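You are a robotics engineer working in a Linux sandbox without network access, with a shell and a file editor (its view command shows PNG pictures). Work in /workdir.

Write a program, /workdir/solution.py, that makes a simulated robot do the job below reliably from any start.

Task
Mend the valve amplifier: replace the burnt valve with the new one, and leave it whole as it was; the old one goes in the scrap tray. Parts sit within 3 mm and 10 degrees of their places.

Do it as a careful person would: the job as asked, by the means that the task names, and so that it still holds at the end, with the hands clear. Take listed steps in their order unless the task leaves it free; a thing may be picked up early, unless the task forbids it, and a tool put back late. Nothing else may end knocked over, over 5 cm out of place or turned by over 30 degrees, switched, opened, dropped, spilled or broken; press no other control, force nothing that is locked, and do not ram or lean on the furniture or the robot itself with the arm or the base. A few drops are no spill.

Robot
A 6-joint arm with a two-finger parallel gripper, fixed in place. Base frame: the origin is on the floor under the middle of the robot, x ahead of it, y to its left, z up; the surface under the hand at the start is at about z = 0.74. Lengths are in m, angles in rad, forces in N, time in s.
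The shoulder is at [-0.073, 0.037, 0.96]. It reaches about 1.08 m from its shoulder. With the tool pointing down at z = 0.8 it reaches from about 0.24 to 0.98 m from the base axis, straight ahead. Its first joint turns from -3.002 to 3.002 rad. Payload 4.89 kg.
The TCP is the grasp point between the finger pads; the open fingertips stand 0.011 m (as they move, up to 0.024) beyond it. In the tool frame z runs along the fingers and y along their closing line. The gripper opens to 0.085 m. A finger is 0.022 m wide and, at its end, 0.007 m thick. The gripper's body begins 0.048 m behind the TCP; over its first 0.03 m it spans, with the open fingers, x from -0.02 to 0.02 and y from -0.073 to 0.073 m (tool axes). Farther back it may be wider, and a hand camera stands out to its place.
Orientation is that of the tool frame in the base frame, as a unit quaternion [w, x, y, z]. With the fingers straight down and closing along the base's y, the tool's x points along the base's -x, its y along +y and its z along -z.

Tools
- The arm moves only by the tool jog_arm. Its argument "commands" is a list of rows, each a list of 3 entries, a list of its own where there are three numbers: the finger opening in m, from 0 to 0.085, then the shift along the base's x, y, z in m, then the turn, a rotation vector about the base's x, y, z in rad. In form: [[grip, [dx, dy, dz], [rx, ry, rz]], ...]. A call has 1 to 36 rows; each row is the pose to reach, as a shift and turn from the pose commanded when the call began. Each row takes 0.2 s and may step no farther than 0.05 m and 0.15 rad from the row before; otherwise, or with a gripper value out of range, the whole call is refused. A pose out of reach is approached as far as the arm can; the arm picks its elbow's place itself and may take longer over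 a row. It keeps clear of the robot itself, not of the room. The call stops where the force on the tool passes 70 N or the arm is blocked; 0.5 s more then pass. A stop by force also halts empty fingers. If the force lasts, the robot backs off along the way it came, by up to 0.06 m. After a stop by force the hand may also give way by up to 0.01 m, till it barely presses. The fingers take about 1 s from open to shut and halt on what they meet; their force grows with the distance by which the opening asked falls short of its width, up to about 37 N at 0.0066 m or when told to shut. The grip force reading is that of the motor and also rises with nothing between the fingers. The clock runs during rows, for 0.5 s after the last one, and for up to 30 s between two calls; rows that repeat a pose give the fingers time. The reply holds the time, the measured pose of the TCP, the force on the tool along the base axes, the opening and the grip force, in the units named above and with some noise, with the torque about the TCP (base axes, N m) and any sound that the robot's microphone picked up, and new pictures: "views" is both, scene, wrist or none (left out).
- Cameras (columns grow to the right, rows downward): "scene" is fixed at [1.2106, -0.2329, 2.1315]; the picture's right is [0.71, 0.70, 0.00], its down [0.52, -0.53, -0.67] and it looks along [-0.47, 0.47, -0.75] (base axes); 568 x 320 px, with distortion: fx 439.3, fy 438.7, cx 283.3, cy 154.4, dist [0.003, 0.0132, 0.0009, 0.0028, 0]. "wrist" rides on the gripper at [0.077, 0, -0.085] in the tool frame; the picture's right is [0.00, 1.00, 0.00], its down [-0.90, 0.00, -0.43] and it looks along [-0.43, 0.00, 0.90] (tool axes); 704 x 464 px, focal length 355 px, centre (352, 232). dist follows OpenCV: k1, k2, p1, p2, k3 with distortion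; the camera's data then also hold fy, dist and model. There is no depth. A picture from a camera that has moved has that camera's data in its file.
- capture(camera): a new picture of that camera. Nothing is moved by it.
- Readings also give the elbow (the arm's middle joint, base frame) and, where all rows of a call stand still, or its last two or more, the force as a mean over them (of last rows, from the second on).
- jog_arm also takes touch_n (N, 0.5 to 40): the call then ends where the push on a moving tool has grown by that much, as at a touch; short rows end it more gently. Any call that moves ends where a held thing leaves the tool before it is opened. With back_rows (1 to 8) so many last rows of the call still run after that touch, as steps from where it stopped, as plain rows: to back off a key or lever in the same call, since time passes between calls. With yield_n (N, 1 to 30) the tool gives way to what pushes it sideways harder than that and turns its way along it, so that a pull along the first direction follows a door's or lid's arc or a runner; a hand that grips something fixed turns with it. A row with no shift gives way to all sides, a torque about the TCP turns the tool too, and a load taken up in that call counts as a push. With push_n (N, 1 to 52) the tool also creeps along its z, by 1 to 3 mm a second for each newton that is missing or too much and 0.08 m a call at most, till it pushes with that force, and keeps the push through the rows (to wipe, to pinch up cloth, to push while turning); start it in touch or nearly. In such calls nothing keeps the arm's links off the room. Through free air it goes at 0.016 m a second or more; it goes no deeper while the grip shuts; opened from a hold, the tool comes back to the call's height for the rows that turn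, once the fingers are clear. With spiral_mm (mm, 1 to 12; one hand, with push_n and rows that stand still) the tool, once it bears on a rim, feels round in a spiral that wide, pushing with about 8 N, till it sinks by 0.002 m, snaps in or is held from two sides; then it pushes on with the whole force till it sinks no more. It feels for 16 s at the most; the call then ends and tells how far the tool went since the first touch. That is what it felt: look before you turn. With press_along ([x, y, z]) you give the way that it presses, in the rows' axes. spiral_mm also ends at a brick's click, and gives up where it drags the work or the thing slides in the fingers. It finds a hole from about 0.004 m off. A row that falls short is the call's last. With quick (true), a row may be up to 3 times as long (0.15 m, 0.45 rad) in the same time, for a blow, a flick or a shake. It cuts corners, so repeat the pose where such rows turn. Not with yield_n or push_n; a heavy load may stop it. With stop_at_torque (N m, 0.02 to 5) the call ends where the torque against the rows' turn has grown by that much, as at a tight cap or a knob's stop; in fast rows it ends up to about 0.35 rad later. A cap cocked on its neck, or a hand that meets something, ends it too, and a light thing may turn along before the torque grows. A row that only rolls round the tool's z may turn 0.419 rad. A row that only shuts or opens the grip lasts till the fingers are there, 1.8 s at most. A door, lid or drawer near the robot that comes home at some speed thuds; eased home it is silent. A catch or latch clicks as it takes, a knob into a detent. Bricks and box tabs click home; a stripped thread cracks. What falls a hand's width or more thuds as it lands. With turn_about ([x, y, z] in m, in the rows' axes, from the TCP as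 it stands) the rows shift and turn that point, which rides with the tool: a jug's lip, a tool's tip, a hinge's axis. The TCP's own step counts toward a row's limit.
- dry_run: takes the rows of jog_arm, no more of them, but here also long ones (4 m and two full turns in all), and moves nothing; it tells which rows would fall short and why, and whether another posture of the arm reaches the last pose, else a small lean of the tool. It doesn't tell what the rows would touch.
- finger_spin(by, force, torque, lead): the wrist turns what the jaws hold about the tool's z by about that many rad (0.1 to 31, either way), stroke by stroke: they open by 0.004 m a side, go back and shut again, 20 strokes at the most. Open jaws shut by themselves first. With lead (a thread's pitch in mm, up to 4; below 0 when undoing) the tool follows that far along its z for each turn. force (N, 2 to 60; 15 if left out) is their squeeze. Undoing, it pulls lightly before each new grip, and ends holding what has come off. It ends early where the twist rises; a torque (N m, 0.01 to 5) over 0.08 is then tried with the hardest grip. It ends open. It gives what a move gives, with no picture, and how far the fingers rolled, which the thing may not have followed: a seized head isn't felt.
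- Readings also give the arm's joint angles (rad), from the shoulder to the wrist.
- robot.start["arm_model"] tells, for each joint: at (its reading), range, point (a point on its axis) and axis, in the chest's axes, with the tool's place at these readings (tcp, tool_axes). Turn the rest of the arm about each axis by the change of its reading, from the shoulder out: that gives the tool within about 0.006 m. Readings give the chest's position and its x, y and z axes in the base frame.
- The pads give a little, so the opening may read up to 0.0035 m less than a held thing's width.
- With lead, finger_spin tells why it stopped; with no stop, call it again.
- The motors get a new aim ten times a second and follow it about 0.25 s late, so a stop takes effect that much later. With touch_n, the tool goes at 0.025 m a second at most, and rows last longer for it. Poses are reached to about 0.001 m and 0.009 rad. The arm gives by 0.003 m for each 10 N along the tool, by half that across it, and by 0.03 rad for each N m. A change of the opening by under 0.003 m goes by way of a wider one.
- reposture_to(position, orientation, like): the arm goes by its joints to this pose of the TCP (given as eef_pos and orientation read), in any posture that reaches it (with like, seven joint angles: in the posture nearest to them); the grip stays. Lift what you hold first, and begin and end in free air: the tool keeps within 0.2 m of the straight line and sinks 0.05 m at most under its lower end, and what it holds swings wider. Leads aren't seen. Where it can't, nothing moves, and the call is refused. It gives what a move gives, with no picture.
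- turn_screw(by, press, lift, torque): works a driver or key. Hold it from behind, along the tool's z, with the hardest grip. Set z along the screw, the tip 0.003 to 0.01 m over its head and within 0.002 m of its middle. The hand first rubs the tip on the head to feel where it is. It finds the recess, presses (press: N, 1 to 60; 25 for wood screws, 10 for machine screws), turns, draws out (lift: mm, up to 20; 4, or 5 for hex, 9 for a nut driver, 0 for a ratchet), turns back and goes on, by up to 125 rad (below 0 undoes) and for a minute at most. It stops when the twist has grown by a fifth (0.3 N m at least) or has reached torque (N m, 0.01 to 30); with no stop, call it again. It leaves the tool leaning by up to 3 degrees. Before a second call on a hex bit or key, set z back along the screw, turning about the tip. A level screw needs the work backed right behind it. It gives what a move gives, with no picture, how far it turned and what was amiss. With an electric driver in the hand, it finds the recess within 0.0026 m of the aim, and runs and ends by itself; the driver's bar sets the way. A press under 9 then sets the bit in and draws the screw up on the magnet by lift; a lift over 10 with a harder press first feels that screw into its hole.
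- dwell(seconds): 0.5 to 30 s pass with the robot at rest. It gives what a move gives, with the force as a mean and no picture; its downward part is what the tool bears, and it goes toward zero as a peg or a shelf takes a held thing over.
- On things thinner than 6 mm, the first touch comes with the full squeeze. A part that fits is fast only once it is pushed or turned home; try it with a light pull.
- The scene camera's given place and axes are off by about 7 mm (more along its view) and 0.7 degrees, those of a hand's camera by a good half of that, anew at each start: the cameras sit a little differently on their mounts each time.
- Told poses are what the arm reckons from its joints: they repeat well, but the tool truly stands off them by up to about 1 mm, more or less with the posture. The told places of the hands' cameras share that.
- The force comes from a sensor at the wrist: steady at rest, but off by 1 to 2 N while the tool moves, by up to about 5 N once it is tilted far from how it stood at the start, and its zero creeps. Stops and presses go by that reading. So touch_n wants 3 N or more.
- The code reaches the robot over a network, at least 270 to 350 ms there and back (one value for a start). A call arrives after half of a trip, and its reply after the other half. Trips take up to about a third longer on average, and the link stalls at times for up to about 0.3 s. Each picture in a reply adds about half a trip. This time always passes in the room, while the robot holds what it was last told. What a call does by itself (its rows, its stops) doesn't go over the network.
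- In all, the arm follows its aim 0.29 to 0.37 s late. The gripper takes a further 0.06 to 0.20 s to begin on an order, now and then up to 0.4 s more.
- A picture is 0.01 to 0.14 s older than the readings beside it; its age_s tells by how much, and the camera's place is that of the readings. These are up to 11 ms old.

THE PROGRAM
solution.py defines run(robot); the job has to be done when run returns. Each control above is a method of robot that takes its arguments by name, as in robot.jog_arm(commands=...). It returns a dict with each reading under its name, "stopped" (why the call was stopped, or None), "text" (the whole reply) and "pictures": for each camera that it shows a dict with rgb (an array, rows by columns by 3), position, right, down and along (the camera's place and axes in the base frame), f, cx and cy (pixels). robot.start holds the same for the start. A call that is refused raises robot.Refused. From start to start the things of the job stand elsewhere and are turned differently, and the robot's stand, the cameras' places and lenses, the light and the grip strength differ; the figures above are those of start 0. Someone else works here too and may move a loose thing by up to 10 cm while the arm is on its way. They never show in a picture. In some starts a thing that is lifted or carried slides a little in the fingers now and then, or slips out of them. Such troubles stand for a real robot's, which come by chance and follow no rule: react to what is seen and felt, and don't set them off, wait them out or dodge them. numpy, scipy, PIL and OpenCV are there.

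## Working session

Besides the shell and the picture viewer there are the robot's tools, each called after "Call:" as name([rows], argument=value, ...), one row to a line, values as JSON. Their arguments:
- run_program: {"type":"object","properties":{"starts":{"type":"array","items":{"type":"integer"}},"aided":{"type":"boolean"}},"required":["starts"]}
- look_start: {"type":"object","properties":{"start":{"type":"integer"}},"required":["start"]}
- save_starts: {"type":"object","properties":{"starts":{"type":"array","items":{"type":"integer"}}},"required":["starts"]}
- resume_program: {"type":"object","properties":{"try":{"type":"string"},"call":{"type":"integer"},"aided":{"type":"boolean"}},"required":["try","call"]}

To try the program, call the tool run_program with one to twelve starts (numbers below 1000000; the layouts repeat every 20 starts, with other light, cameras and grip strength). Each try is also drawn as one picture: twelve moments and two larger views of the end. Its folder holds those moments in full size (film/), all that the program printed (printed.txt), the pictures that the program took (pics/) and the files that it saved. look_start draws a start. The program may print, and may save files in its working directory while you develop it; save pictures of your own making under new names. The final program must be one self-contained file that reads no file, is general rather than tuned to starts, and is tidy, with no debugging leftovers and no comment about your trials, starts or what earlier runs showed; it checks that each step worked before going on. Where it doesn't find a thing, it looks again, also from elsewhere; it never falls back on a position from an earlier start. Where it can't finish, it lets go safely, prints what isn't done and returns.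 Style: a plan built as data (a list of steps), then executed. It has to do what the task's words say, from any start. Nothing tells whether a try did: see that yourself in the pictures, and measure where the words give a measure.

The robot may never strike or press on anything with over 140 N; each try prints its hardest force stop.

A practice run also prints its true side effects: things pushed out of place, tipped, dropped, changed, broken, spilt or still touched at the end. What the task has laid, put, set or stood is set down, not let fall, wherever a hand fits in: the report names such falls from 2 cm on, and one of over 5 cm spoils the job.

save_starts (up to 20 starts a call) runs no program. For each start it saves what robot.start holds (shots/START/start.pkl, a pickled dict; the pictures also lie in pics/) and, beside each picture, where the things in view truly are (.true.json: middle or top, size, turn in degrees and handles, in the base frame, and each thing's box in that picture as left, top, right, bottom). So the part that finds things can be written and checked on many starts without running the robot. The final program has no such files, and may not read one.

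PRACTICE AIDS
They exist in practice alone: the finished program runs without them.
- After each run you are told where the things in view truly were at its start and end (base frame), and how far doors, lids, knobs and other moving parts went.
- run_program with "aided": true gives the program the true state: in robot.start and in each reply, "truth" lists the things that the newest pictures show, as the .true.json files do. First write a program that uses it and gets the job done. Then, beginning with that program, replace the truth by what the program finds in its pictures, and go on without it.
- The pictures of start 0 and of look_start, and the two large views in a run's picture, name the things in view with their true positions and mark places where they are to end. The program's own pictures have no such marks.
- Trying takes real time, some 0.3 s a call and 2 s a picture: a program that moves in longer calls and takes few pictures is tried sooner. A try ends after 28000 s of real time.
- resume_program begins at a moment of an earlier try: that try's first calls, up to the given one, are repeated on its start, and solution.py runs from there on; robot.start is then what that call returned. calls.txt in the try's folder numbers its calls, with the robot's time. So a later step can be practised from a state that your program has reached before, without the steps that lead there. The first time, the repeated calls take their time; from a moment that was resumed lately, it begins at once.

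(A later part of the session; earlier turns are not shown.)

```bash
cd /workdir; ls; ls runs | tail -20; wc -l src/*.py; cat src/00_head.py src/10_outline.py src/20_models.py src/25_hand.py
```

```text
dev
pics
runs
shots
solution.py
src
start0
006_start4
007_start1
007_start10
007_start11
007_start13
007_start15
007_start16
007_start17
007_start19
007_start5
007_start6
007_start8
007_start9
008_start0
008_start19
008_start4
009_start0
009_start15
009_start16
009_start4
   85 src/00_head.py
   74 src/10_outline.py
  125 src/20_models.py
   57 src/25_hand.py
  146 src/30_view.py
  174 src/40_find.py
  109 src/50_arm.py
  215 src/60_job.py
  114 src/70_handle.py
  233 src/80_steps.py
 1332 total
"""Replace the burnt valve of a valve amplifier.

Things are found by fitting their outlines to wrist pictures, moves are checked
against a box model of the bench, and the job is the list PLAN at the end.
Lengths are in m and angles in rad; a pose is a 4 x 4 matrix in the base frame.
"""
from dataclasses import dataclass
from functools import lru_cache, partial
from itertools import cycle, product
from typing import Callable

import cv2
import numpy as np
from numpy.linalg import inv, norm
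from scipy import ndimage
from scipy.spatial.transform import Rotation

X, Y, Z = np.eye(3)
QUARTER = np.pi / 2


class Setback(Exception):
    """A step did not go as meant; it may be tried again after a fresh look."""


# ------------------------------------------------------------------- poses

def shift(x=0.0, y=0.0, z=0.0):
    pose = np.eye(4)
    pose[:3, 3] = x, y, z
    return pose


def turn(vector):
    pose = np.eye(4)
    pose[:3, :3] = cv2.Rodrigues(np.asarray(vector, float))[0]
    return pose


def twist(six):
    return shift(*six[:3]) @ turn(six[3:])


def untwist(pose):
    return np.r_[pose[:3, 3], Rotation.from_matrix(pose[:3, :3]).as_rotvec()]


def placed(pose, points):
    return np.asarray(points) @ pose[:3, :3].T + pose[:3, 3]


def wrap(angle):
    return (angle + np.pi) % (2 * np.pi) - np.pi


def heading(vector):
    return np.arctan2(vector[1], vector[0])


def tilt(pose):
    return np.arccos(np.clip(pose[2, 2], -1, 1))


def apart(a, b):
    return norm(a[:3, 3] - b[:3, 3])


def around(count):
    return np.arange(count) * 2 * np.pi / count


def levelled(pose):
    return shift(*pose[:3, 3]) @ turn(Z * heading(pose[:3, 0]))


def hand_pose(point, look, pitch=0.0, roll=0.0):
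    """Fingers down, the camera facing the heading `look`; pitch swings the fingers that way."""
    return shift(*point) @ turn(Z * look) @ turn(-Y * pitch) @ turn(X * roll) @ turn(Y * np.pi)


def hand_angles(pose):
    upright = (pose @ turn(Y * np.pi))[:3, :3]
    return Rotation.from_matrix(upright).as_euler("ZYX") * (1, -1, 1)


# ---------------------------------------------------------------- outlines
# An outline has one row for each edge point: its place, tangent and outward
# direction, the picture layer that shows it, and its sign (1: inside higher).

BRIGHT, DARK, EITHER, WARM = (0, 1), (0, -1), (0, 0), (1, 1)


def edges(points, tangents, outward, kind):
    rows = np.empty((len(points), 11))
    rows[:, :3], rows[:, 3:6], rows[:, 6:9], rows[:, 9:] = points, tangents, outward, kind
    return rows


def line(start, end, outward, kind, count):
    span = np.subtract(end, start)
    shares = (np.arange(count)[:, None] + 0.5) / count
    return edges(start + shares * span, span / norm(span), outward, kind)


def arc(centre, radius, middle, half, kind, count):
    angles = middle + half * ((np.arange(count) + 0.5) * 2 / count - 1)
    cos, sin = np.cos(angles)[:, None], np.sin(angles)[:, None]
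    return edges(centre + radius * (cos * X + sin * Y), cos * Y - sin * X, cos * X + sin * Y, kind)


def polygon(corners, kind, counts):
    corners = np.asarray(corners, float)
    return np.vstack([line(a, b, (a + b) / 2 - corners.mean(0), kind, count)
                      for a, b, count in zip(corners, np.roll(corners, -1, 0), counts)])


def drum(eye, radius, low, high, kind, count):
    """Silhouette of a cylinder about the z axis."""
    facing = heading(eye)
    half = np.arccos(min(1.0, radius / max(norm(eye[:2]), 1e-6)))
    parts = []
    for height, end_seen in ((low, eye[2] < low), (high, eye[2] > high)):
        middle, width = (facing + np.pi, np.pi - half) if end_seen else (facing, half)
        parts.append(arc(Z * height, radius, middle, width, kind, round(count * width / QUARTER)))
    for angle in (facing - half, facing + half) if half > 0 else ():
        out = np.array([np.cos(angle), np.sin(angle), 0])
        parts.append(line(radius * out + Z * low, radius * out + Z * high, out, kind, count // 2))
    return np.vstack(parts)


def dome(eye, height, radius, rise, kind, count):
    """Silhouette of a blunt dome on the z axis."""
    sight = eye - Z * height
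    sine = radius / norm(sight)
    sight = sight / norm(sight)
    side = np.array([-np.sin(heading(sight)), np.cos(heading(sight)), 0])
    other = np.cross(sight, side)
    cos, sin = np.cos(around(count))[:, None], np.sin(around(count))[:, None]
    out = sine * sight + np.sqrt(1 - sine ** 2) * (cos * side + sin * other)
    shoulder = (radius - rise) * out * (1, 1, 0) / norm(out[:, :2], axis=1, keepdims=True)
    return edges(Z * height + shoulder + rise * out, cos * other - sin * side, out, kind)[out[:, 2] > 0]


def block(eye, low, high, kind, pitch, inset=0.0):
    """Silhouette of a box, without `inset` at the ends of its level edges."""
    bounds = np.array([low, high], float)
    seen = np.array([eye < bounds[0], eye > bounds[1]])
    parts = []
    for along, i, j in product(range(3), (0, 1), (0, 1)):
        a, b = (along + 1) % 3, (along + 2) % 3
        if seen[i, a] != seen[j, b]:
            ends, out = bounds.copy(), np.zeros(3)
            ends[:, a], ends[:, b] = bounds[i, a], bounds[j, b]
            ends[:, along] += (inset, -inset) if along < 2 else 0
            out[a], out[b] = 2 * i - 1, 2 * j - 1
            parts.append(line(*ends, out, kind, round(np.ptp(ends[:, along]) / pitch)))
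    return np.vstack(parts)


# ------------------------------------------------------------------- parts
# Each part's frame lies at its foot. The amplifier's lies under its middle
# socket, with the front and the arrows towards -y; a valve's stripe faces -y.

BENCH = 0.74
DECK = 0.056                    # top of the chassis
SOCKETS = (-0.058, 0.0, 0.058)  # along the amplifier's x
SOCKET_TOP = 0.060
SPIGOT = 0.014                  # what a valve sinks into a socket or the stand
VALVE_RADIUS, GLASS_RADIUS = 0.0158, 0.0144
COLLAR, DOME = 0.023, 0.078     # middles of a valve's black base and of its dome
VALVE_MIDDLE = 0.046
CAGE = np.array([0.0875, 0.0274, 0.096])    # half length, half width, height
KNOB, KNOB_RADIUS = 0.1095, 0.011
TRAY = np.array([0.070, 0.0425, 0.032])
TRAY_FLOOR = 0.004
STAND = np.array([0.035, 0.030, 0.024])
LEAFLET_LEAN = turn(X * -0.3)
CAGE_ON_SIDE = turn(X * -QUARTER)
VALVE_ON_SIDE = turn(X * -(QUARTER + 0.03))

# Solids are lists of rounded boxes: low corner, high corner, rounding.
AMPLIFIER_SOLID = [((-0.125, -0.035, 0), (0.125, 0.116, DECK), 0),
                   ((-0.005, -0.050, 0.015), (0.100, -0.035, 0.045), 0),       # controls
                   ((-0.111, 0.050, DECK), (0.111, 0.116, 0.120), 0),          # transformers
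                   ((-0.098, 0, DECK), (-0.098, 0, 0.069), 0.003),             # the cage's pins
                   ((0.098, 0, DECK), (0.098, 0, 0.069), 0.003)]
CAGE_SOLID = [(CAGE * (-1, -1, 0), CAGE, 0),
              ((-0.107, -0.010, 0), (0.107, 0.010, 0.012), 0),
              (Z * KNOB, Z * KNOB, KNOB_RADIUS)]
VALVE_SOLID = [(Z * SPIGOT, Z * DOME, VALVE_RADIUS)]
TRAY_SOLID = [(TRAY * low, TRAY * high, 0.003) for low, high in (
    ((-1, -1, 0), (-1, 1, 1)), ((1, -1, 0), (1, 1, 1)), ((-1, -1, 0), (1, -1, 1)), ((-1, 1, 0), (1, 1, 1)))]
STAND_SOLID = [(STAND * (-1, -1, 0), STAND, 0)]
LEAFLET_SOLID = [((-0.21, 0, 0), (0.21, 0.25, 0.28), 0.008)]
BENCH_SOLID = [((-2, -2, -0.1), (2, 2, 0), 0)]
ROBOT_SOLID = [((-0.25, -0.25, -1), (0.15, 0.12, -0.16), 0.025), (-Z, 0 * Z, 0.06)]   # from its shoulder


def cage_outline(eye):
    body = block(eye, (-0.085, -CAGE[1], 0.0064), (0.085, *CAGE[1:]), DARK, 0.007)
    lid = polygon(CAGE * [(-1, -1, 1), (1, -1, 1), (1, 1, 1), (-1, 1, 1)], DARK, (24, 8, 24, 8))
    lid[((eye - lid[:, :3]) * lid[:, 6:9]).sum(1) > 0, 9:] = EITHER
    parts = [body[body[:, 2] < CAGE[2]], lid]
    if eye[2] > KNOB - 0.3 * abs(eye[1]):
        parts.append(drum(eye, KNOB_RADIUS, KNOB - 0.0055, KNOB + 0.0055, BRIGHT, 12))
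    return np.vstack(parts)


def chassis_outline(eye):
    """The front panel and the top of the capacitor."""
    can = np.array([0.006, 0.085, 0.106])
    panel = [(x, -0.034, z) for x, z in ((-0.125, 0.007), (0.125, 0.007), (0.125, DECK), (-0.125, DECK))]
    parts = []
    if eye[1] > -0.06 - 0.2 * eye[2]:
        parts.append(arc(can, 0.0163, heading(can - eye), 1.5, BRIGHT, 14))
    if eye[1] < -0.06:
        parts.append(polygon(panel, BRIGHT, (24, 8, 36, 8)))
    return np.vstack(parts)


def caged_amplifier_outline(eye):
    cage = cage_outline(eye - Z * DECK)
    cage = cage[cage[:, 2] > 0.007]
    cage[:, 2] += DECK
    return np.vstack([chassis_outline(eye), cage])


def open_amplifier_outline(eye):
    """The chassis with its arrows and the near rims of its sockets."""
    arrow = np.array([(-0.004, -0.0264, DECK), (0.004, -0.0264, DECK), (0, -0.018, DECK)])
    parts = [chassis_outline(eye)]
    for x in SOCKETS:
        parts += [polygon(arrow + X * x, BRIGHT, (4, 4, 4)),
                  arc((x, 0, DECK + 0.0003), 0.0173, heading(eye - X * x), 1.3, BRIGHT, 14)]
    return np.vstack(parts)


def in_sight(rows, eye, heights, radius):
    """The rows that are not hidden behind balls at these heights on the z axis."""
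    rays = (eye - rows[:, :3]) / norm(eye - rows[:, :3], axis=1, keepdims=True)
    to_balls = np.outer(heights, Z)[:, None] - rows[:, :3]
    ahead = (to_balls * rays).sum(2)
    return rows[~((ahead > 0) & ((to_balls ** 2).sum(2) - ahead ** 2 < radius ** 2)).any(0)]


def glass_outline(eye):
    rows = drum(eye, GLASS_RADIUS, 0.036, DOME, EITHER, 12)
    return np.vstack([rows[rows[:, 5] == 1], dome(eye, 0.081, 0.0141, 0.011, EITHER, 28)])


def valve_outline(eye):
    base = drum(eye, VALVE_RADIUS, 0.013, 0.0333, DARK, 16)
    discs = [arc(Z * height, 0.0125, heading(eye), 1.3, BRIGHT, 10) for height in (0.0406, 0.0717)]
    return np.vstack([in_sight(base, eye, (0.046, 0.062, DOME), 0.0135),
                      in_sight(np.vstack(discs), eye, (DOME + 0.007,), 0.010), glass_outline(eye)])


def striped_valve_outline(eye):
    stripe = [(0.0017 * side, -0.016, z) for side, z in ((-1, 0.0146), (1, 0.0146), (1, 0.033), (-1, 0.033))]
    return np.vstack([valve_outline(eye), in_sight(polygon(stripe, BRIGHT, (4, 7, 4, 7)), eye, (0.034, 0.05), 0.015)])


def burnt_valve_outline(eye):
    base = drum(eye, VALVE_RADIUS, 0.013, 0.0333, EITHER, 12)
    return np.vstack([in_sight(base, eye, (0.038, 0.05, 0.064, DOME), GLASS_RADIUS),
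                      arc(Z * 0.034, GLASS_RADIUS, heading(eye), 1.0, EITHER, 8),
                      arc(Z * DOME, GLASS_RADIUS, heading(eye), 1.2, EITHER, 12), glass_outline(eye)])


def tray_outline(eye):
    return block(eye, TRAY * (-1, -1, 0.3), TRAY, WARM, 0.005, inset=0.012)


def stand_outline(eye):
    return np.vstack([block(eye, STAND * (-1, -1, 0), STAND, WARM, 0.005),
                      arc(Z * STAND[2], 0.0108, 0, np.pi, DARK, 30)])


def leaflet_outline(_):
    """The foot and the sides of the card."""
    return np.vstack([line(-0.21 * X, 0.21 * X, -Z, BRIGHT, 40)]
                     + [line(end * X, end * X + 0.2 * Z, end * X, BRIGHT, 20) for end in (-0.21, 0.21)])


# -------------------------------------------------------------------- hand

CAMERA = shift(0.077, 0, -0.085) @ turn(Y * -0.4451) @ turn(Z * QUARTER)
WRIST = 0.242                   # from the TCP back to the last joint but one
WIDE, READY = 0.085, 0.042      # finger openings for looking and for going round a part


def fingertip(opening):
    """How far the fingertips stand beyond the TCP."""
    return np.sqrt(0.0571 ** 2 - (opening / 2 - 0.0049) ** 2) - 0.032


def finger_balls(opening):
    """Balls (x, y, z, radius in the tool frame) that fill the fingers and their links."""
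    tip, inner = fingertip(opening), opening / 2
    balls = [(x, inner + 0.0037, tip - back, 0.004)
             for x in (-0.0075, 0, 0.0075) for back in np.arange(0.0035, 0.04, 0.0055)]
    for x in (-0.007, 0.007):
        balls += [(x, inner + out, tip - back, radius) for out, back, radius in (
            (0.009, 0.024, 0.005), (0.009, 0.032, 0.005), (0.009, 0.044, 0.009), (0.017, 0.047, 0.008))]
        balls += list(np.linspace((x, inner + 0.025, tip - 0.051, 0.008), (x, 0.059, -0.080, 0.011), 5))
        balls += list(np.linspace((2 * x, inner + 0.009, tip - 0.046, 0.006), (2 * x, 0.013, -0.080, 0.007), 5))
    return np.vstack([balls, np.multiply(balls, (1, -1, 1, 1))])


@lru_cache
def hand_balls(opening):
    """The fingers, the camera with its bracket, and the gripper's body up to the wrist."""
    camera = [(*placed(CAMERA, (x, y, -0.011)), 0.020) for x, y in product((-0.011, 0.011), repeat=2)]
    body = [(0, 0, -back, 0.050) for back in np.arange(0.11, 0.28, 0.03)]
    return np.vstack([finger_balls(opening), camera, (0.055, 0, -0.118, 0.028), body])


def pad_outline(opening):
    """The light sides of the two finger pads, in the tool frame."""
    pad = np.array([(0.011, opening / 2 + out, fingertip(opening) - back) for out, back in
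                    ((0.0014, 0.0385), (0.0067, 0.0385), (0.0067, 0.0045), (0.0014, 0.0045))])
    return np.vstack([polygon(pad * (1, side, 1), BRIGHT, (4, 10, 0, 10)) for side in (1, -1)])


def grip(height, pitch, depth):
    """The hand in a part's frame, pinching its axis at `height`, `depth` beyond the TCP."""
    return hand_pose(Z * height, QUARTER, pitch) @ shift(z=-depth)


def either_way(grips):
    return [pose @ turn(Z * half) for half in (0, np.pi) for pose in grips]


KNOB_GRIPS = either_way([grip(KNOB, 0, 0.015)])
SLANTED_KNOB_GRIPS = either_way([grip(KNOB + 0.001, pitch, 0.018) for pitch in (0.8, 0.6, 1.0, 0.4, 1.2, 1.4)])
TOP_GRIPS = [turn(Z * yaw) @ grip(0.079, 0, 0) for yaw in (0, 0.3, -0.3, 0.6, -0.6)]
SLANTED_GRIPS = [grip(0.062, pitch, 0.018) for pitch in (0.7, 0.85, 0.55, 1.0)]
CROSS_GRIPS = either_way([grip(height, QUARTER + lean, 0.017)
                          for height in (0.05, 0.064, COLLAR) for lean in (0, -0.4, 0.4)])
```

```bash
cd /workdir; cat src/30_view.py src/40_find.py
```

```text
# ---------------------------------------------------------------- pictures

class View:
    """A wrist picture. `mounting` is the shared correction of the camera's told pose."""

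    def __init__(self, picture, opening, mounting):
        axes = np.column_stack([picture[name] for name in ("right", "down", "along")])
        self.told = shift(*picture["position"]) @ turn(Rotation.from_matrix(axes).as_rotvec())
        self.hand = self.told @ inv(CAMERA)
        self.pads = lambda _: pad_outline(opening)
        self.mounting = mounting
        self.focal = picture["f"]
        self.centre = np.array([picture["cx"], picture["cy"]]) - 0.5
        self.rgb = cv2.GaussianBlur(np.asarray(picture["rgb"], np.float32), (0, 0), 0.7)
        self.grey = self.rgb.mean(2)
        red, _, blue = np.moveaxis(self.rgb, 2, 0)
        self.layers = np.stack([self.grey, 60 + 120 * (red - blue) / (red + blue + 20)])
        fingers = np.zeros(self.grey.shape, np.uint8)
        for *centre, radius in finger_balls(opening):
            point = placed(self.hand, centre)
            size = 1.25 * radius * self.scale(point)
            cv2.circle(fingers, np.rint(self.project(point)).astype(int).tolist(), int(size), 1, -1)
        self.unblocked = np.pad(fingers[3:-3, 3:-3] == 0, 3)

    @property
    def camera(self):
        return self.told @ self.mounting

    def project(self, points):
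        camera = self.camera
        local = (points - camera[:3, 3]) @ camera[:3, :3]
        return local[..., :2] / np.maximum(local[..., 2:], 1e-3) * self.focal + self.centre

    def on_level(self, pixel, height):
        camera = self.camera
        ray = camera[:3, :3] @ np.append((pixel - self.centre) / self.focal, 1)
        return camera[:3, 3] + ray * (height - camera[2, 3]) / min(ray[2], -1e-3)

    def scale(self, point):
        """Pixels to a metre at this point."""
        return self.focal / max(placed(inv(self.camera), point)[2], 0.05)

    def nearest(self, pixels):
        """Index of the picture's nearest pixels."""
        cell = np.clip(np.rint(pixels), 0, np.subtract(self.grey.shape[::-1], 1)).astype(int)
        return cell[..., 1], cell[..., 0]

    def shows(self, points):
        return self.unblocked[self.nearest(self.project(points))]

    def sample(self, layer, pixels):
        where = np.broadcast_arrays(layer, pixels[..., 1], pixels[..., 0])
        return ndimage.map_coordinates(self.layers, where, order=1, mode="nearest")

    def trace(self, outline, pose):
        """The outline of a thing at this pose, with its pixels and their outward normals."""
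        rows = outline(placed(inv(pose), self.camera[:3, 3]))
        pixels = self.project(placed(pose, rows[:, :3]))
        along = self.project(placed(pose, rows[:, :3] + 1e-4 * rows[:, 3:6])) - pixels
        out = self.project(placed(pose, rows[:, :3] + 1e-4 * rows[:, 6:9])) - pixels
        normals = along[:, ::-1] * (1, -1) / (norm(along, axis=1, keepdims=True) + 1e-12)
        return rows, pixels, normals * np.sign((normals * out).sum(1, keepdims=True))

    def match(self, outline, pose, reach):
        """Edges within `reach` pixels: model points, pixels, normals, and how many were sought."""
        rows, pixels, normals = self.trace(outline, pose)
        steps = np.arange(-reach - 1.5, reach + 1.6, 0.5)
        profile = self.sample(rows[:, 9:10], pixels[:, None] + steps[:, None] * normals[:, None])
        fall = signed(profile[:, :-4] - profile[:, 4:], rows[:, 10:11])
        before, peak, after, steps = fall[:, :-2], fall[:, 1:-1], fall[:, 2:], steps[3:-3]
        distinct = (peak >= before) & (peak > after) & (peak > 2 + 0.04 * profile[:, 3:-3])
        peaks = np.arange(len(rows)), np.argmax(distinct * peak / (1 + (steps / reach) ** 2), 1)
        bend = np.minimum(before[peaks] - 2 * peak[peaks] + after[peaks], -1e-6)
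        offset = steps[peaks[1]] + 0.25 * (before[peaks] - after[peaks]) / bend
        sought = self.unblocked[self.nearest(pixels)]
        found = sought & distinct[peaks]
        targets = pixels + offset[:, None] * normals
        return rows[found, :3], targets[found], normals[found], sought.sum()


def signed(fall, sign):
    return np.where(sign == 0, np.abs(fall), sign * fall)


def refine(views, outline, guess, freedom, reaches=(6, 4, 3, 2, 2), calibrate=False):
    """Fit a pose to the edges in the views; `freedom` is its spread along and about its own axes.

    With `calibrate` the camera's mounting is fitted too, with the finger pads as
    fixed marks. Returns the pose and the share of the outline that lies on an edge.
    """
    spread = np.r_[freedom, np.repeat((0.005, 0.008), 3) * calibrate]
    mounting = views[0].mounting
    first = mounting.copy()
    state = np.zeros(12)

    def sights(trial):
        mounting[:] = first @ twist((trial * spread)[6:])
        return ([(view, outline, guess @ twist((trial * spread)[:6])) for view in views]
                + [(view, view.pads, view.hand) for view in views if calibrate])

    def misses(trial):
        return np.concatenate([((view.project(placed(pose, points)) - pixels) * normals).sum(1)
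                               for (view, _, pose), (points, pixels, normals, _) in zip(sights(trial), matches)])

    for reach in reaches:
        matches = [view.match(shape, pose, reach) for view, shape, pose in sights(state)]
        miss = misses(state)
        slopes = np.column_stack([(misses(state + 0.01 * unit) - miss) / 0.01 if free else 0 * miss
                                  for unit, free in zip(np.eye(12), spread)])
        change = np.zeros(12)
        for softness in np.geomspace(reach, reach / 4, 6):
            weighted = slopes.T / (1 + ((miss + slopes @ change) / softness) ** 2) / softness ** 2 / 4
            change = -np.linalg.solve(weighted @ slopes + np.eye(12), weighted @ miss + state)
        state += change
        miss = misses(state)
    sought = sum(match[3] for match in matches)
    return guess @ twist((state * spread)[:6]), (np.abs(miss) < 1.2).sum() / max(sought, 30)


def search(views, outline, guesses, span, pitch, freedom, keep=3):
    """Slide the guesses over the bench by up to `span` and refine the best few."""
    steps = np.arange(-span, span + pitch / 2, pitch)
    slides = np.array(list(product(steps, steps, [0.0])))
    scored = []
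    for guess in guesses:
        total, count = np.zeros((2, len(slides)))
        for view in views:
            rows, _, normals = view.trace(outline, guess)
            pixels = view.project(placed(guess, rows[:, :3]) + slides[:, None])
            gap = normals * max(1.5, 0.7 * pitch * view.scale(guess[:3, 3]))
            inner, outer = (view.layers[(rows[:, 9].astype(int), *view.nearest(pixels + side))]
                            for side in (-gap, gap))
            contrast = signed(inner - outer, rows[:, 10]) / (inner + outer + 20)
            seen = view.unblocked[view.nearest(pixels)]
            total += (np.clip(contrast, -0.2, 0.2) / 0.2 * seen).sum(1)
            count += seen.sum(1) + 0.3 * (~seen).sum(1)
        slide = np.argmax(total / count)
        scored.append((shift(*slides[slide]) @ guess, (total / count)[slide]))
    return ranked([refine(views, outline, pose, freedom) for pose, _ in ranked(scored)[:keep]])


def ranked(fits):
    """Pairs of a pose and its score, the best first."""
    return sorted(fits, key=lambda fit: -fit[1])


# ---------------------------------------------------------- finding things

# Freedoms for refine(), along and about a thing's own axes.
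FLAT = (0.01, 0.01, 0.0002, 0.002, 0.002, 0.2)
LYING = (0.01, 0.0002, 0.01, 0.002, 0.2, 0)
LOOSE = (0.01, 0.01, 0.01, 0.1, 0.1, 0.2)
HELD = (0.003, 0.003, 0.002, 0.06, 0.06, 0.2)
STEADY = (0.003, 0.003, 0, 0, 0, 0.002)


def resting(pose):
    """The freedom of a thing that can only slide on what bears it."""
    return FLAT if tilt(pose) < 0.8 else LYING


def blobs(views, weights, level, radius, count):
    """Places on a level where a mix of the colours stands out from its surroundings."""
    pitch = radius / 4
    steps = np.arange(-0.5, 0.5, pitch)
    found = []
    for view in views:
        grid = view.on_level(view.centre, level) + steps[:, None, None] * X + steps[:, None] * Y
        pixels = view.project(grid).astype(np.float32)
        flat = cv2.remap(np.log(view.rgb + 15) @ np.float32(weights), pixels, None,
                         cv2.INTER_LINEAR, borderMode=cv2.BORDER_REPLICATE)
        flat = cv2.GaussianBlur(flat, (0, 0), 1.5)
        ring = [np.roll(flat, (round(8 * np.cos(a)), round(8 * np.sin(a))), (0, 1)) for a in around(12)]
        height = (flat - np.sort(ring, 0)[8]) * view.shows(grid)
        peaks = (height == ndimage.maximum_filter(height, 7)) & (height > 0.1)
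        found += sorted(zip(height[peaks], grid[peaks]), key=lambda peak: -peak[0])[:count]
    places = []
    for _, place in sorted(found, key=lambda peak: -peak[0]):
        if all(norm(place - other) > radius / 2 for other in places):
            places.append(place)
    return places


def best(fits, least):
    """The best of the ranked poses, or None if it has less support than `least`."""
    return fits[0][0] if fits and fits[0][1] >= least else None


def reddest_place(picture):
    """Where on the bench the scene camera sees something like the red tray."""
    steps = np.arange(-1, 1, 0.01)
    grid = np.array(list(product(steps, steps, [BENCH + TRAY[2] / 2])))
    right, down, along = ((grid - picture["position"]) @ picture[axis] for axis in ("right", "down", "along"))
    pixels = picture["f"] * np.array([down, right]) / np.maximum(along, 1e-3) + [[picture["cy"]], [picture["cx"]]]
    redness = ndimage.map_coordinates(np.log(picture["rgb"] + 15.0) @ (1, -1.5, 0.5), pixels, order=1)
    return grid[np.argmax(ndimage.gaussian_filter(redness.reshape(len(steps), -1), 3))]


def find_caged_amplifier(view):
    """Found by the cage's knob; the chassis tells the front from the back."""
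    knobs = blobs([view], (1, 1, -1), BENCH + DECK + KNOB, KNOB_RADIUS, 4)
    guesses = [shift(*knob[:2], BENCH) @ turn(Z * yaw) for knob in knobs for yaw in around(72)]
    fits = search([view], caged_amplifier_outline, guesses, 0.004, 0.004, LOOSE)
    pose = best(ranked([refine([view], chassis_outline, pose @ turn(Z * half), FLAT)
                        for pose, support in fits if support > 0.5 for half in (0, np.pi)]), 0.55)
    return None if pose is None else shift(z=BENCH - pose[2, 3]) @ levelled(pose)


def find_nearby(views, outline, pose, pitch, least):
    """A thing that stands on the bench roughly at this pose."""
    here = shift(*pose[:3, 3])
    guesses = [here @ turn(Z * yaw) @ inv(here) @ pose for yaw in np.arange(-0.5, 0.51, 0.05)]
    return best(search(views, outline, guesses, 0.12, pitch, FLAT), least)


def find_tray(views):
    guesses = [shift(*place[:2], BENCH) @ turn(Z * yaw / 2)
               for place in blobs(views, (1, -1, 0), BENCH + 0.02, 0.05, 2) for yaw in around(24)]
    return best(search(views, tray_outline, guesses, 0.03, 0.005, FLAT), 0.45)


def find_stand(views):
    guesses = [shift(*place[:2], BENCH) @ turn(Z * yaw / 2)
               for place in blobs(views, (0, 1, -1), BENCH + 0.02, 0.035, 3) for yaw in around(18)]
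    return best(search(views, stand_outline, guesses, 0.024, 0.004, FLAT), 0.45)


def find_cages(views, floor, allowed):
    """Likely poses of the cage, standing or on its side on this floor."""
    fits = []
    for rest, level, yaws, freedom in ((np.eye(4), KNOB, around(36) / 2, FLAT),
                                       (CAGE_ON_SIDE, CAGE[1], around(72), LYING)):
        guesses = [shift(*knob) @ turn(Z * yaw) @ rest @ shift(z=-KNOB) for knob in
                   filter(allowed, blobs(views, (2, 1, -2), floor + level, KNOB_RADIUS, 8)) for yaw in yaws]
        fits += search(views, cage_outline, guesses, 0.004, 0.004, freedom)
    return fits


def find_valves(outline, mark, weights, views, floor, allowed):
    """Likely poses of a valve, standing or lying; at the height `mark` its colour stands out."""
    fits = []
    for rest, level, yaws, span, freedom in ((np.eye(4), mark, [0], 0.018, FLAT),
                                             (VALVE_ON_SIDE, VALVE_RADIUS, around(30), 0.008, LYING)):
        guesses = [shift(*place) @ turn(Z * yaw) @ rest @ shift(z=-mark) for place in
                   filter(allowed, blobs(views, weights, floor + level, VALVE_RADIUS, 30)) for yaw in yaws]
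        fits += search(views, outline, guesses, span, 0.002, freedom, keep=8)
    return fits


def find_stripe(views, valve):
    """The valve's pose turned about its axis so that -y meets its white stripe, or None."""
    angles = around(180)
    out = np.column_stack([np.sin(angles), -np.cos(angles), 0 * angles])
    points = out[:, None] * VALVE_RADIUS + np.outer(np.linspace(0.019, 0.031, 7), Z)
    clearest, found = 0.35, None
    for view in views:
        sight = placed(inv(valve), view.camera[:3, 3]) - points[:, 3]
        seen = ((sight * out).sum(1) > 0.2 * norm(sight, axis=1)) & view.shows(placed(valve, points)).all(1)
        shade = np.log(np.median(view.sample(0, view.project(placed(valve, points))), 1) + 10)
        ridge = ndimage.uniform_filter1d(shade, 3, mode="wrap") - np.maximum(np.roll(shade, 6), np.roll(shade, -6))
        if (ridge * seen).max() > clearest:
            clearest, found = (ridge * seen).max(), valve @ turn(Z * angles[np.argmax(ridge * seen)])
    return found


def find_burnt_socket(view, sockets):
    """The index of the socket whose valve is clearly the brownest, or None."""
    glass = np.array(list(product((-0.006, 0, 0.006), [-0.012], np.linspace(0.04, 0.065, 6))))
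    warmth = np.array([np.median(view.sample(1, view.project(placed(socket, glass)))) for socket in sockets])
    return np.argmax(warmth) if warmth.max() > np.median(warmth) + 10 else None


class BenchMap:
    """Where the bench is, and how far each of its places is from whatever lies on it."""

    CELL = 0.005

    def __init__(self, views, amplifier):
        steps = np.arange(-0.9, 0.9, self.CELL)
        self.grid = amplifier[:3, 3] + steps[:, None, None] * X + steps[:, None] * Y
        apron = placed(amplifier, list(product(np.arange(-0.25, 0.2, 0.01), np.arange(-0.18, -0.07, 0.01), [0])))
        seen, bare = np.zeros((2, len(steps), len(steps)))
        for view in views:
            shade = np.log(cv2.GaussianBlur(view.rgb, (0, 0), 1.2) + 10)
            shade -= shade[..., 1:2] * (1, 0, 1)
            shade -= np.median(shade[view.nearest(view.project(apron[view.shows(apron)]))], 0)
            plain = ((np.abs(shade) < (0.07, 0.45, 0.07))
                     & (ndimage.morphological_gradient(shade, (5, 5, 1)) < 0.15)).all(2)
            shown = view.shows(self.grid)
            seen += shown
            bare += shown & plain[view.nearest(view.project(self.grid))]
        patches, _ = ndimage.label(ndimage.binary_opening((bare == seen) & (seen > 0), iterations=2))
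        touching = patches[self.cells(apron)]
        free = np.isin(patches, touching[touching > 0])
        if not free.any():
            raise Setback("no bare bench is in sight")
        self.middle = self.grid[free].mean(0)
        self.rim = cv2.convexHull(self.grid[free, :2].astype(np.float32))
        self.room = self.CELL * (ndimage.distance_transform_edt(free) - ndimage.distance_transform_edt(~free))

    def cells(self, points):
        cell = np.rint((points - self.grid[0, 0]) / self.CELL).astype(int).clip(0, len(self.grid) - 1)
        return cell[..., 0], cell[..., 1]

    def holds(self, point):
        return cv2.pointPolygonTest(self.rim, point[:2].tolist(), True) > -0.02

    def spots(self, half_length, half_width, near):
        """Poses with bare bench for this far around them; the roomiest and nearest first."""
        patch = list(product(np.linspace(-half_length, half_length, 9), np.linspace(-half_width, half_width, 9), [0]))
        places = self.grid[::4, ::4][self.room[::4, ::4] > 0.04]
        scored = []
        for yaw in (0, QUARTER):
            facing = turn(Z * (heading(near[:3, 0]) + yaw))
            room = self.room[self.cells(places[:, None] + placed(facing, patch))].min(1)
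            scores = np.minimum(room, 0.03) - 0.05 * norm(places - near[:3, 3], axis=1)
            scored += [(shift(*place) @ facing, score) for place, score in zip(places, scores)]
        return [pose for pose, _ in ranked(scored)]
```

```bash
cd /workdir; cat src/50_arm.py src/60_job.py
```

```text
# --------------------------------------------------------------------- arm

BRISK, GENTLE, SLOW, CREEP = 0.04, 0.02, 0.004, 0.001   # longest shift in a row


class Arm:
    """The robot's controls in terms of hand poses."""

    def __init__(self, robot):
        self.robot = robot
        self.reply = robot.start
        self.shoulder = np.add(robot.start["chest position"], robot.start["arm_model"]["point"][0])
        self.aim = self.pose
        self.opening = WIDE
        self.mounting = np.eye(4)
        self.heard = ""

    @property
    def pose(self):
        w, *xyz = self.reply["orientation"]
        return shift(*self.reply["eef_pos"]) @ turn(Rotation.from_quat([*xyz, w]).as_rotvec())

    @property
    def width(self):
        return self.reply["gripper_width"]

    @property
    def holding(self):
        return self.opening == 0 and self.width > 0.017 and self.reply["grasp_force"] > 5

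    def azimuth(self, hand):
        """The angle of the first joint."""
        wrist = placed(hand, Z * -WRIST) - self.shoulder
        return heading(wrist) - np.arcsin(min(1.0, 0.134 / norm(wrist[:2])))

    def wrist_balls(self, hand):
        """Balls that fill the wrist and the forearm's end; None if the pose is out of reach."""
        across = turn(Z * self.azimuth(hand))[:3, 1]
        link = np.cross(across, hand[:3, 2])
        last = placed(hand, Z * -WRIST)
        middle = last + 0.1 * link / norm(link)
        first = middle - 0.127 * across
        back = self.shoulder - first
        if (norm(link) < 0.3 or link @ hand[:3, 0] < np.cos(2.97) * norm(link)
                or norm(back) > 0.812 or norm(back[:2]) < 0.18):
            return None
        centres = np.vstack([np.linspace(last, middle, 3), np.linspace(middle, first, 4),
                             np.linspace(first, first + 0.3 * back, 4)])
        return np.column_stack([centres, np.full(len(centres), 0.06)])

    def between(self, start, goal, step):
        """Poses along a straight move that keeps the last joint in its range."""
        ends = []
        for pose in (start, goal):
            (look, pitch, roll), azimuth = hand_angles(pose), self.azimuth(pose)
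            ends.append(np.r_[pose[:3, 3], azimuth + wrap(look - azimuth), pitch, roll])
        way = ends[1] - ends[0]
        count = max(norm(way[:3]) / step, np.abs(way[3:]).sum() / 0.12)
        if step > SLOW:
            shares = np.sin(np.linspace(0, QUARTER, int(count * QUARTER) + 2)[1:]) ** 2
        else:
            shares = np.linspace(0, 1, int(count) + 2)[1:]
        return [hand_pose(state[:3], *state[3:]) for state in ends[0] + shares[:, None] * way]

    def follow(self, poses, **options):
        """Go through the poses; tells whether a touch ended the move."""
        loaded = self.holding
        for first in range(0, len(poses), 24):
            stretch = poses[first:first + 24]
            rows = [[self.opening, (pose - self.aim)[:3, 3].tolist(), untwist(pose @ inv(self.aim))[3:].tolist()]
                    for pose in stretch]
            self.reply = self.robot.jog_arm(commands=rows, **options)
            self.heard += str(self.reply.get("heard", ""))
            stopped = self.reply["stopped"]
            short = "out of reach" in self.reply["text"]
            self.aim = self.pose if stopped or short else stretch[-1]
            if loaded and not self.holding:
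                raise Setback("the part slipped out of the fingers")
            if short and apart(self.pose, stretch[-1]) > 0.003:
                raise Setback("the arm fell short of its aim")
            if stopped and "touch_n" not in options:
                raise Setback(stopped)
            if stopped:
                return True
        return False

    def glide(self, goal, step):
        if np.abs(untwist(inv(self.aim) @ goal)).max() > 0.0002:
            self.follow(self.between(self.aim, goal, step))

    def touch(self, goal, step, force):
        return self.follow(self.between(self.aim, goal, step), touch_n=force)

    def rise(self, height, step=SLOW):
        self.glide(shift(z=height) @ self.aim, step)

    def set_fingers(self, opening):
        if opening != self.opening:
            self.opening = opening
            self.follow([self.aim])

    def upward_force(self):
        self.follow([self.aim] * 3)
        return self.reply["mean force"][2]

    def look(self):
        return View(self.robot.capture(camera="wrist")["pictures"]["wrist"], self.width, self.mounting)


# --------------------------------------------------------------- the bench

OVERVIEW = hand_pose((0, -0.08, 0.38), QUARTER, -0.2)      # hand poses in the amplifier's frame
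FRONT_VIEW = hand_pose((0, -0.05, 0.21), QUARTER, 0.15)
SIDE_VIEWS = [hand_pose((0.05 * side, -0.03, 0.28), QUARTER + 1.27 * side) for side in (-1, 1)]
MARGIN = 0.012                  # kept from everything on the way
HOVER = 0.05


@dataclass(eq=False)
class Thing:
    name: str
    solid: list
    outline: Callable = None
    finder: Callable = None
    pose: np.ndarray = None
    seat: np.ndarray = None     # its place in the amplifier's frame
    fitted: bool = False

    def balls(self):
        return np.array([(*point, rounding) for low, high, rounding in self.solid for point in product(
            *(np.linspace(a, b, int(np.ceil((b - a) / 0.02)) + 1) for a, b in zip(low, high)))])


def moved(pose, balls):
    return np.column_stack([placed(pose, balls[:, :3]), balls[:, 3]])


def gap(balls, solid, pose):
    local = placed(inv(pose), balls[:, :3])
    return min((norm(local - np.clip(local, low, high), axis=1) - balls[:, 3]).min() - rounding
               for low, high, rounding in solid)


class Job:
    """What is known of the bench, and the ways of moving and looking about on it."""

    def __init__(self, robot):
        self.arm = Arm(robot)
        self.amplifier = Thing("amplifier", AMPLIFIER_SOLID, caged_amplifier_outline)
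        self.cage = Thing("cage", CAGE_SOLID, cage_outline, find_cages, seat=shift(z=DECK), fitted=True)
        self.valves = [Thing("valve", VALVE_SOLID, seat=shift(x, 0, SOCKET_TOP - SPIGOT), fitted=True)
                       for x in SOCKETS]
        self.burnt = Thing("burnt valve", VALVE_SOLID, burnt_valve_outline,
                           partial(find_valves, burnt_valve_outline, DOME, Y), fitted=True)
        self.new = Thing("new valve", VALVE_SOLID, valve_outline, partial(find_valves, valve_outline, COLLAR, -Y))
        self.tray = Thing("scrap tray", TRAY_SOLID, tray_outline)
        self.stand = Thing("stand", STAND_SOLID, stand_outline)
        self.leaflet = Thing("leaflet", LEAFLET_SOLID)
        self.fixtures = [Thing("bench", BENCH_SOLID, pose=shift(z=BENCH)),
                         Thing("robot", ROBOT_SOLID, pose=shift(*self.arm.shoulder))]
        self.map = None
        self.held = None
        self.grasp = None           # the hand in the held part's frame
        self.failures = []          # hand poses at which something went wrong
        self.stances = cycle([(0, 0, 0), (0.05, 0.08, 0.5), (-0.08, 0.05, -0.5)])

    @property
    def things(self):
        return [self.amplifier, self.cage, *self.valves, self.burnt, self.new,
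                self.tray, self.stand, self.leaflet, *self.fixtures]

    def place_amplifier(self, pose):
        self.amplifier.pose = pose
        for part in self.things:
            if part.fitted and part.seat is not None:
                part.pose = pose @ part.seat

    def gaps(self, hand, opening, ignore=None, load=None):
        """Distances of the arm, and of the balls `load`, from all obstacles; -1 if out of reach."""
        wrist = self.arm.wrist_balls(hand)
        if wrist is None:
            return np.array([-1.0])
        own = hand_balls(round(opening, 3))
        balls = np.vstack([wrist, moved(hand, own if load is None else np.vstack([own, load]))])
        return np.array([gap(balls, thing.solid, thing.pose) for thing in self.things
                         if thing.pose is not None and thing is not ignore])

    def clear(self, poses):
        load = moved(inv(self.grasp), self.held.balls()) if self.held else None
        return all(self.gaps(pose, self.arm.width, self.held, load).min() > MARGIN for pose in poses)

    def travel(self, goal):
        """Up, across at the lowest clear height, and down."""
        arm, start = self.arm, self.arm.aim
        for height in np.arange(min(start[2, 3], goal[2, 3]), BENCH + 0.5, 0.01):
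            above, over = (shift(z=max(0.0, height - pose[2, 3])) @ pose for pose in (start, goal))
            if self.clear(arm.between(above, over, GENTLE)):
                step = GENTLE if self.held else BRISK
                for corner, pace in ((above, step / 2), (over, step), (goal, step / 2)):
                    arm.glide(corner, pace)
                return
        raise Setback("the arm has no clear way")

    def look_from(self, hand):
        """A picture from the nearest pose that is clear and within reach."""
        inward = (self.arm.shoulder - hand[:3, 3]) * (1, 1, 0)
        for up, back, swing in sorted(product(np.arange(0, 0.2, 0.02), np.arange(-0.2, 0.3, 0.02), (0, 0.3, -0.3)),
                                      key=lambda change: np.abs(change) @ (1, 1, 0.1)):
            pose = shift(*(up * Z + back * inward / norm(inward))) @ hand @ turn(Z * swing)
            if self.clear([pose]):
                self.travel(pose)
                return self.arm.look()
        raise Setback("the camera cannot get to a viewpoint")

    def close_up(self, point, side):
        """A slanted picture of a point, from this angle round it."""
        look = heading(point - self.arm.shoulder) + side
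        return self.look_from(hand_pose(point, look, 0.25) @ shift(-0.01, 0, -0.17))

    def admits(self, views, floor, point):
        """Whether a loose part may be at this point on this floor, with two views to show it."""
        body = np.array([[*point[:2], BENCH + DECK / 2, 0]])
        on_amplifier = gap(body, AMPLIFIER_SOLID, self.amplifier.pose) <= 0
        return (on_amplifier == (floor > BENCH) and self.map.holds(point)
                and gap(body, LEAFLET_SOLID, self.leaflet.pose) > 0 and sum(view.shows(point) for view in views) > 1)

    def examine(self, part, guess):
        """Look at a loose part from two sides; tells whether it is there."""
        middle = placed(guess, Z * VALVE_MIDDLE)
        views = [self.close_up(middle, side) for side in (-0.6, 0.9)]
        (flat, on_floor), (askew, loose) = (refine(views, part.outline, guess, freedom, (12, 8, 6, 4, 3, 2, 2))
                                            for freedom in (resting(guess), LOOSE))
        part.pose = askew if loose > on_floor + 0.12 else flat
        return max(on_floor, loose) > 0.45

    def confirm(self, thing, view):
        """Bring a thing's pose up to date from a picture of where it was."""
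        freedom = STEADY if thing is self.amplifier else resting(thing.pose)
        pose = best(ranked([refine([view], thing.outline, thing.pose, freedom, (*wide, 5, 3, 2, 2))
                            for wide in ((), (14, 9))]), 0.4)
        if pose is None:
            raise Setback(f"the {thing.name} is no longer where it was")
        if thing is self.amplifier:
            self.place_amplifier(pose)
        thing.pose = pose


def find_amplifier(job):
    """Search the bench, beginning where the scene camera shows the tray."""
    shoulder = job.arm.shoulder
    hint = reddest_place(job.arm.robot.start["pictures"]["scene"])
    ring = [shoulder + placed(turn(Z * angle), 0.62 * X) for angle in np.arange(-2.1, 2.2, 0.3)]
    for place in [hint] + sorted(ring, key=lambda point: norm(point - hint)):
        guess = find_caged_amplifier(job.look_from(hand_pose((*place[:2], BENCH + 0.42), heading(place - shoulder), -0.1)))
        pose = None if guess is None else find_caged_amplifier(job.look_from(guess @ OVERVIEW))
        if pose is not None:
            job.place_amplifier(pose)
            job.leaflet.pose = pose @ shift(y=0.125) @ LEAFLET_LEAN
            return
    raise Setback("the amplifier is not in sight")


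def calibrate_camera(job):
    """Fit the wrist camera's mounting to pictures of the amplifier from four sides."""
    guess = job.amplifier.pose
    views = [job.look_from(guess @ stance) for stance in (OVERVIEW, SIDE_VIEWS[0], FRONT_VIEW, SIDE_VIEWS[1])]
    pose, support = refine(views, caged_amplifier_outline, guess, (0.01, 0.01, 0.001, 0, 0, 0.05),
                           (14, 10, 7, 5, 3, 2, 2), calibrate=True)
    if support < 0.6:
        job.arm.mounting[:] = np.eye(4)
        raise Setback("the pictures of the amplifier do not agree")
    job.place_amplifier(pose)


def survey(job):
    """Find everything anew, each time from another stance."""
    x, y, yaw = next(job.stances)
    front = job.amplifier.pose @ shift(x, y)
    views = [job.look_from(front @ turn(Z * yaw) @ OVERVIEW)]
    side = np.sign(placed(inv(front), BenchMap(views, job.amplifier.pose).middle)[0])
    views += [job.look_from(front @ shift(side * way) @ turn(Z * yaw) @ OVERVIEW) for way in (0.2, 0.45)]

    pose = job.amplifier.pose
    if refine(views[:2], job.amplifier.outline, pose, STEADY, (3, 2))[1] < 0.6:
        pose = find_nearby(views[:2], job.amplifier.outline, pose, 0.003, 0.6)
        if pose is None:
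            raise Setback("the amplifier is not in sight")
        job.place_amplifier(levelled(pose))
    job.map = BenchMap(views, pose)
    leaflet = find_nearby(views, leaflet_outline, pose @ shift(y=0.2) @ LEAFLET_LEAN, 0.008, 0.3)
    job.leaflet.pose = job.leaflet.pose if leaflet is None else leaflet
    job.stand.pose, job.tray.pose = find_stand(views), find_tray(views)
    if job.tray.pose is None:
        raise Setback("the scrap tray is not in sight")
    for part in (job.cage, job.burnt, job.new):
        if not part.fitted and part is not job.held:
            seek(job, part, views)


def seek(job, part, views):
    """Find a loose part in the survey's views and make sure of it from close by."""
    last = part.pose
    if last is not None:
        pose, support = refine(views, part.outline, last, resting(last), (3, 2, 2))
        if support > 0.5 and apart(pose, last) < 0.004:
            return
    fits = [fit for floor in (BENCH, BENCH + DECK) for fit in part.finder(views, floor, partial(job.admits, views, floor))]
    others = [other for other in (*job.valves, job.burnt, job.new)
              if other not in (part, job.held) and other.pose is not None and part is not job.cage]
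    taken = [placed(other.pose, Z * VALVE_MIDDLE) for other in others]
    for guess, support in ranked(fits):
        middle = placed(guess, Z * VALVE_MIDDLE)
        if support < 0.35 or any(norm(middle - place) < 0.02 for place in taken):
            continue
        if part is job.cage and guess[:3, 0] @ last[:3, 0] < 0:
            guess = guess @ turn(Z * np.pi)
        part.pose = guess
        if job.examine(part, guess):
            return
        part.pose = last
        taken.append(middle)
    raise Setback(f"the {part.name} is not in sight")
```

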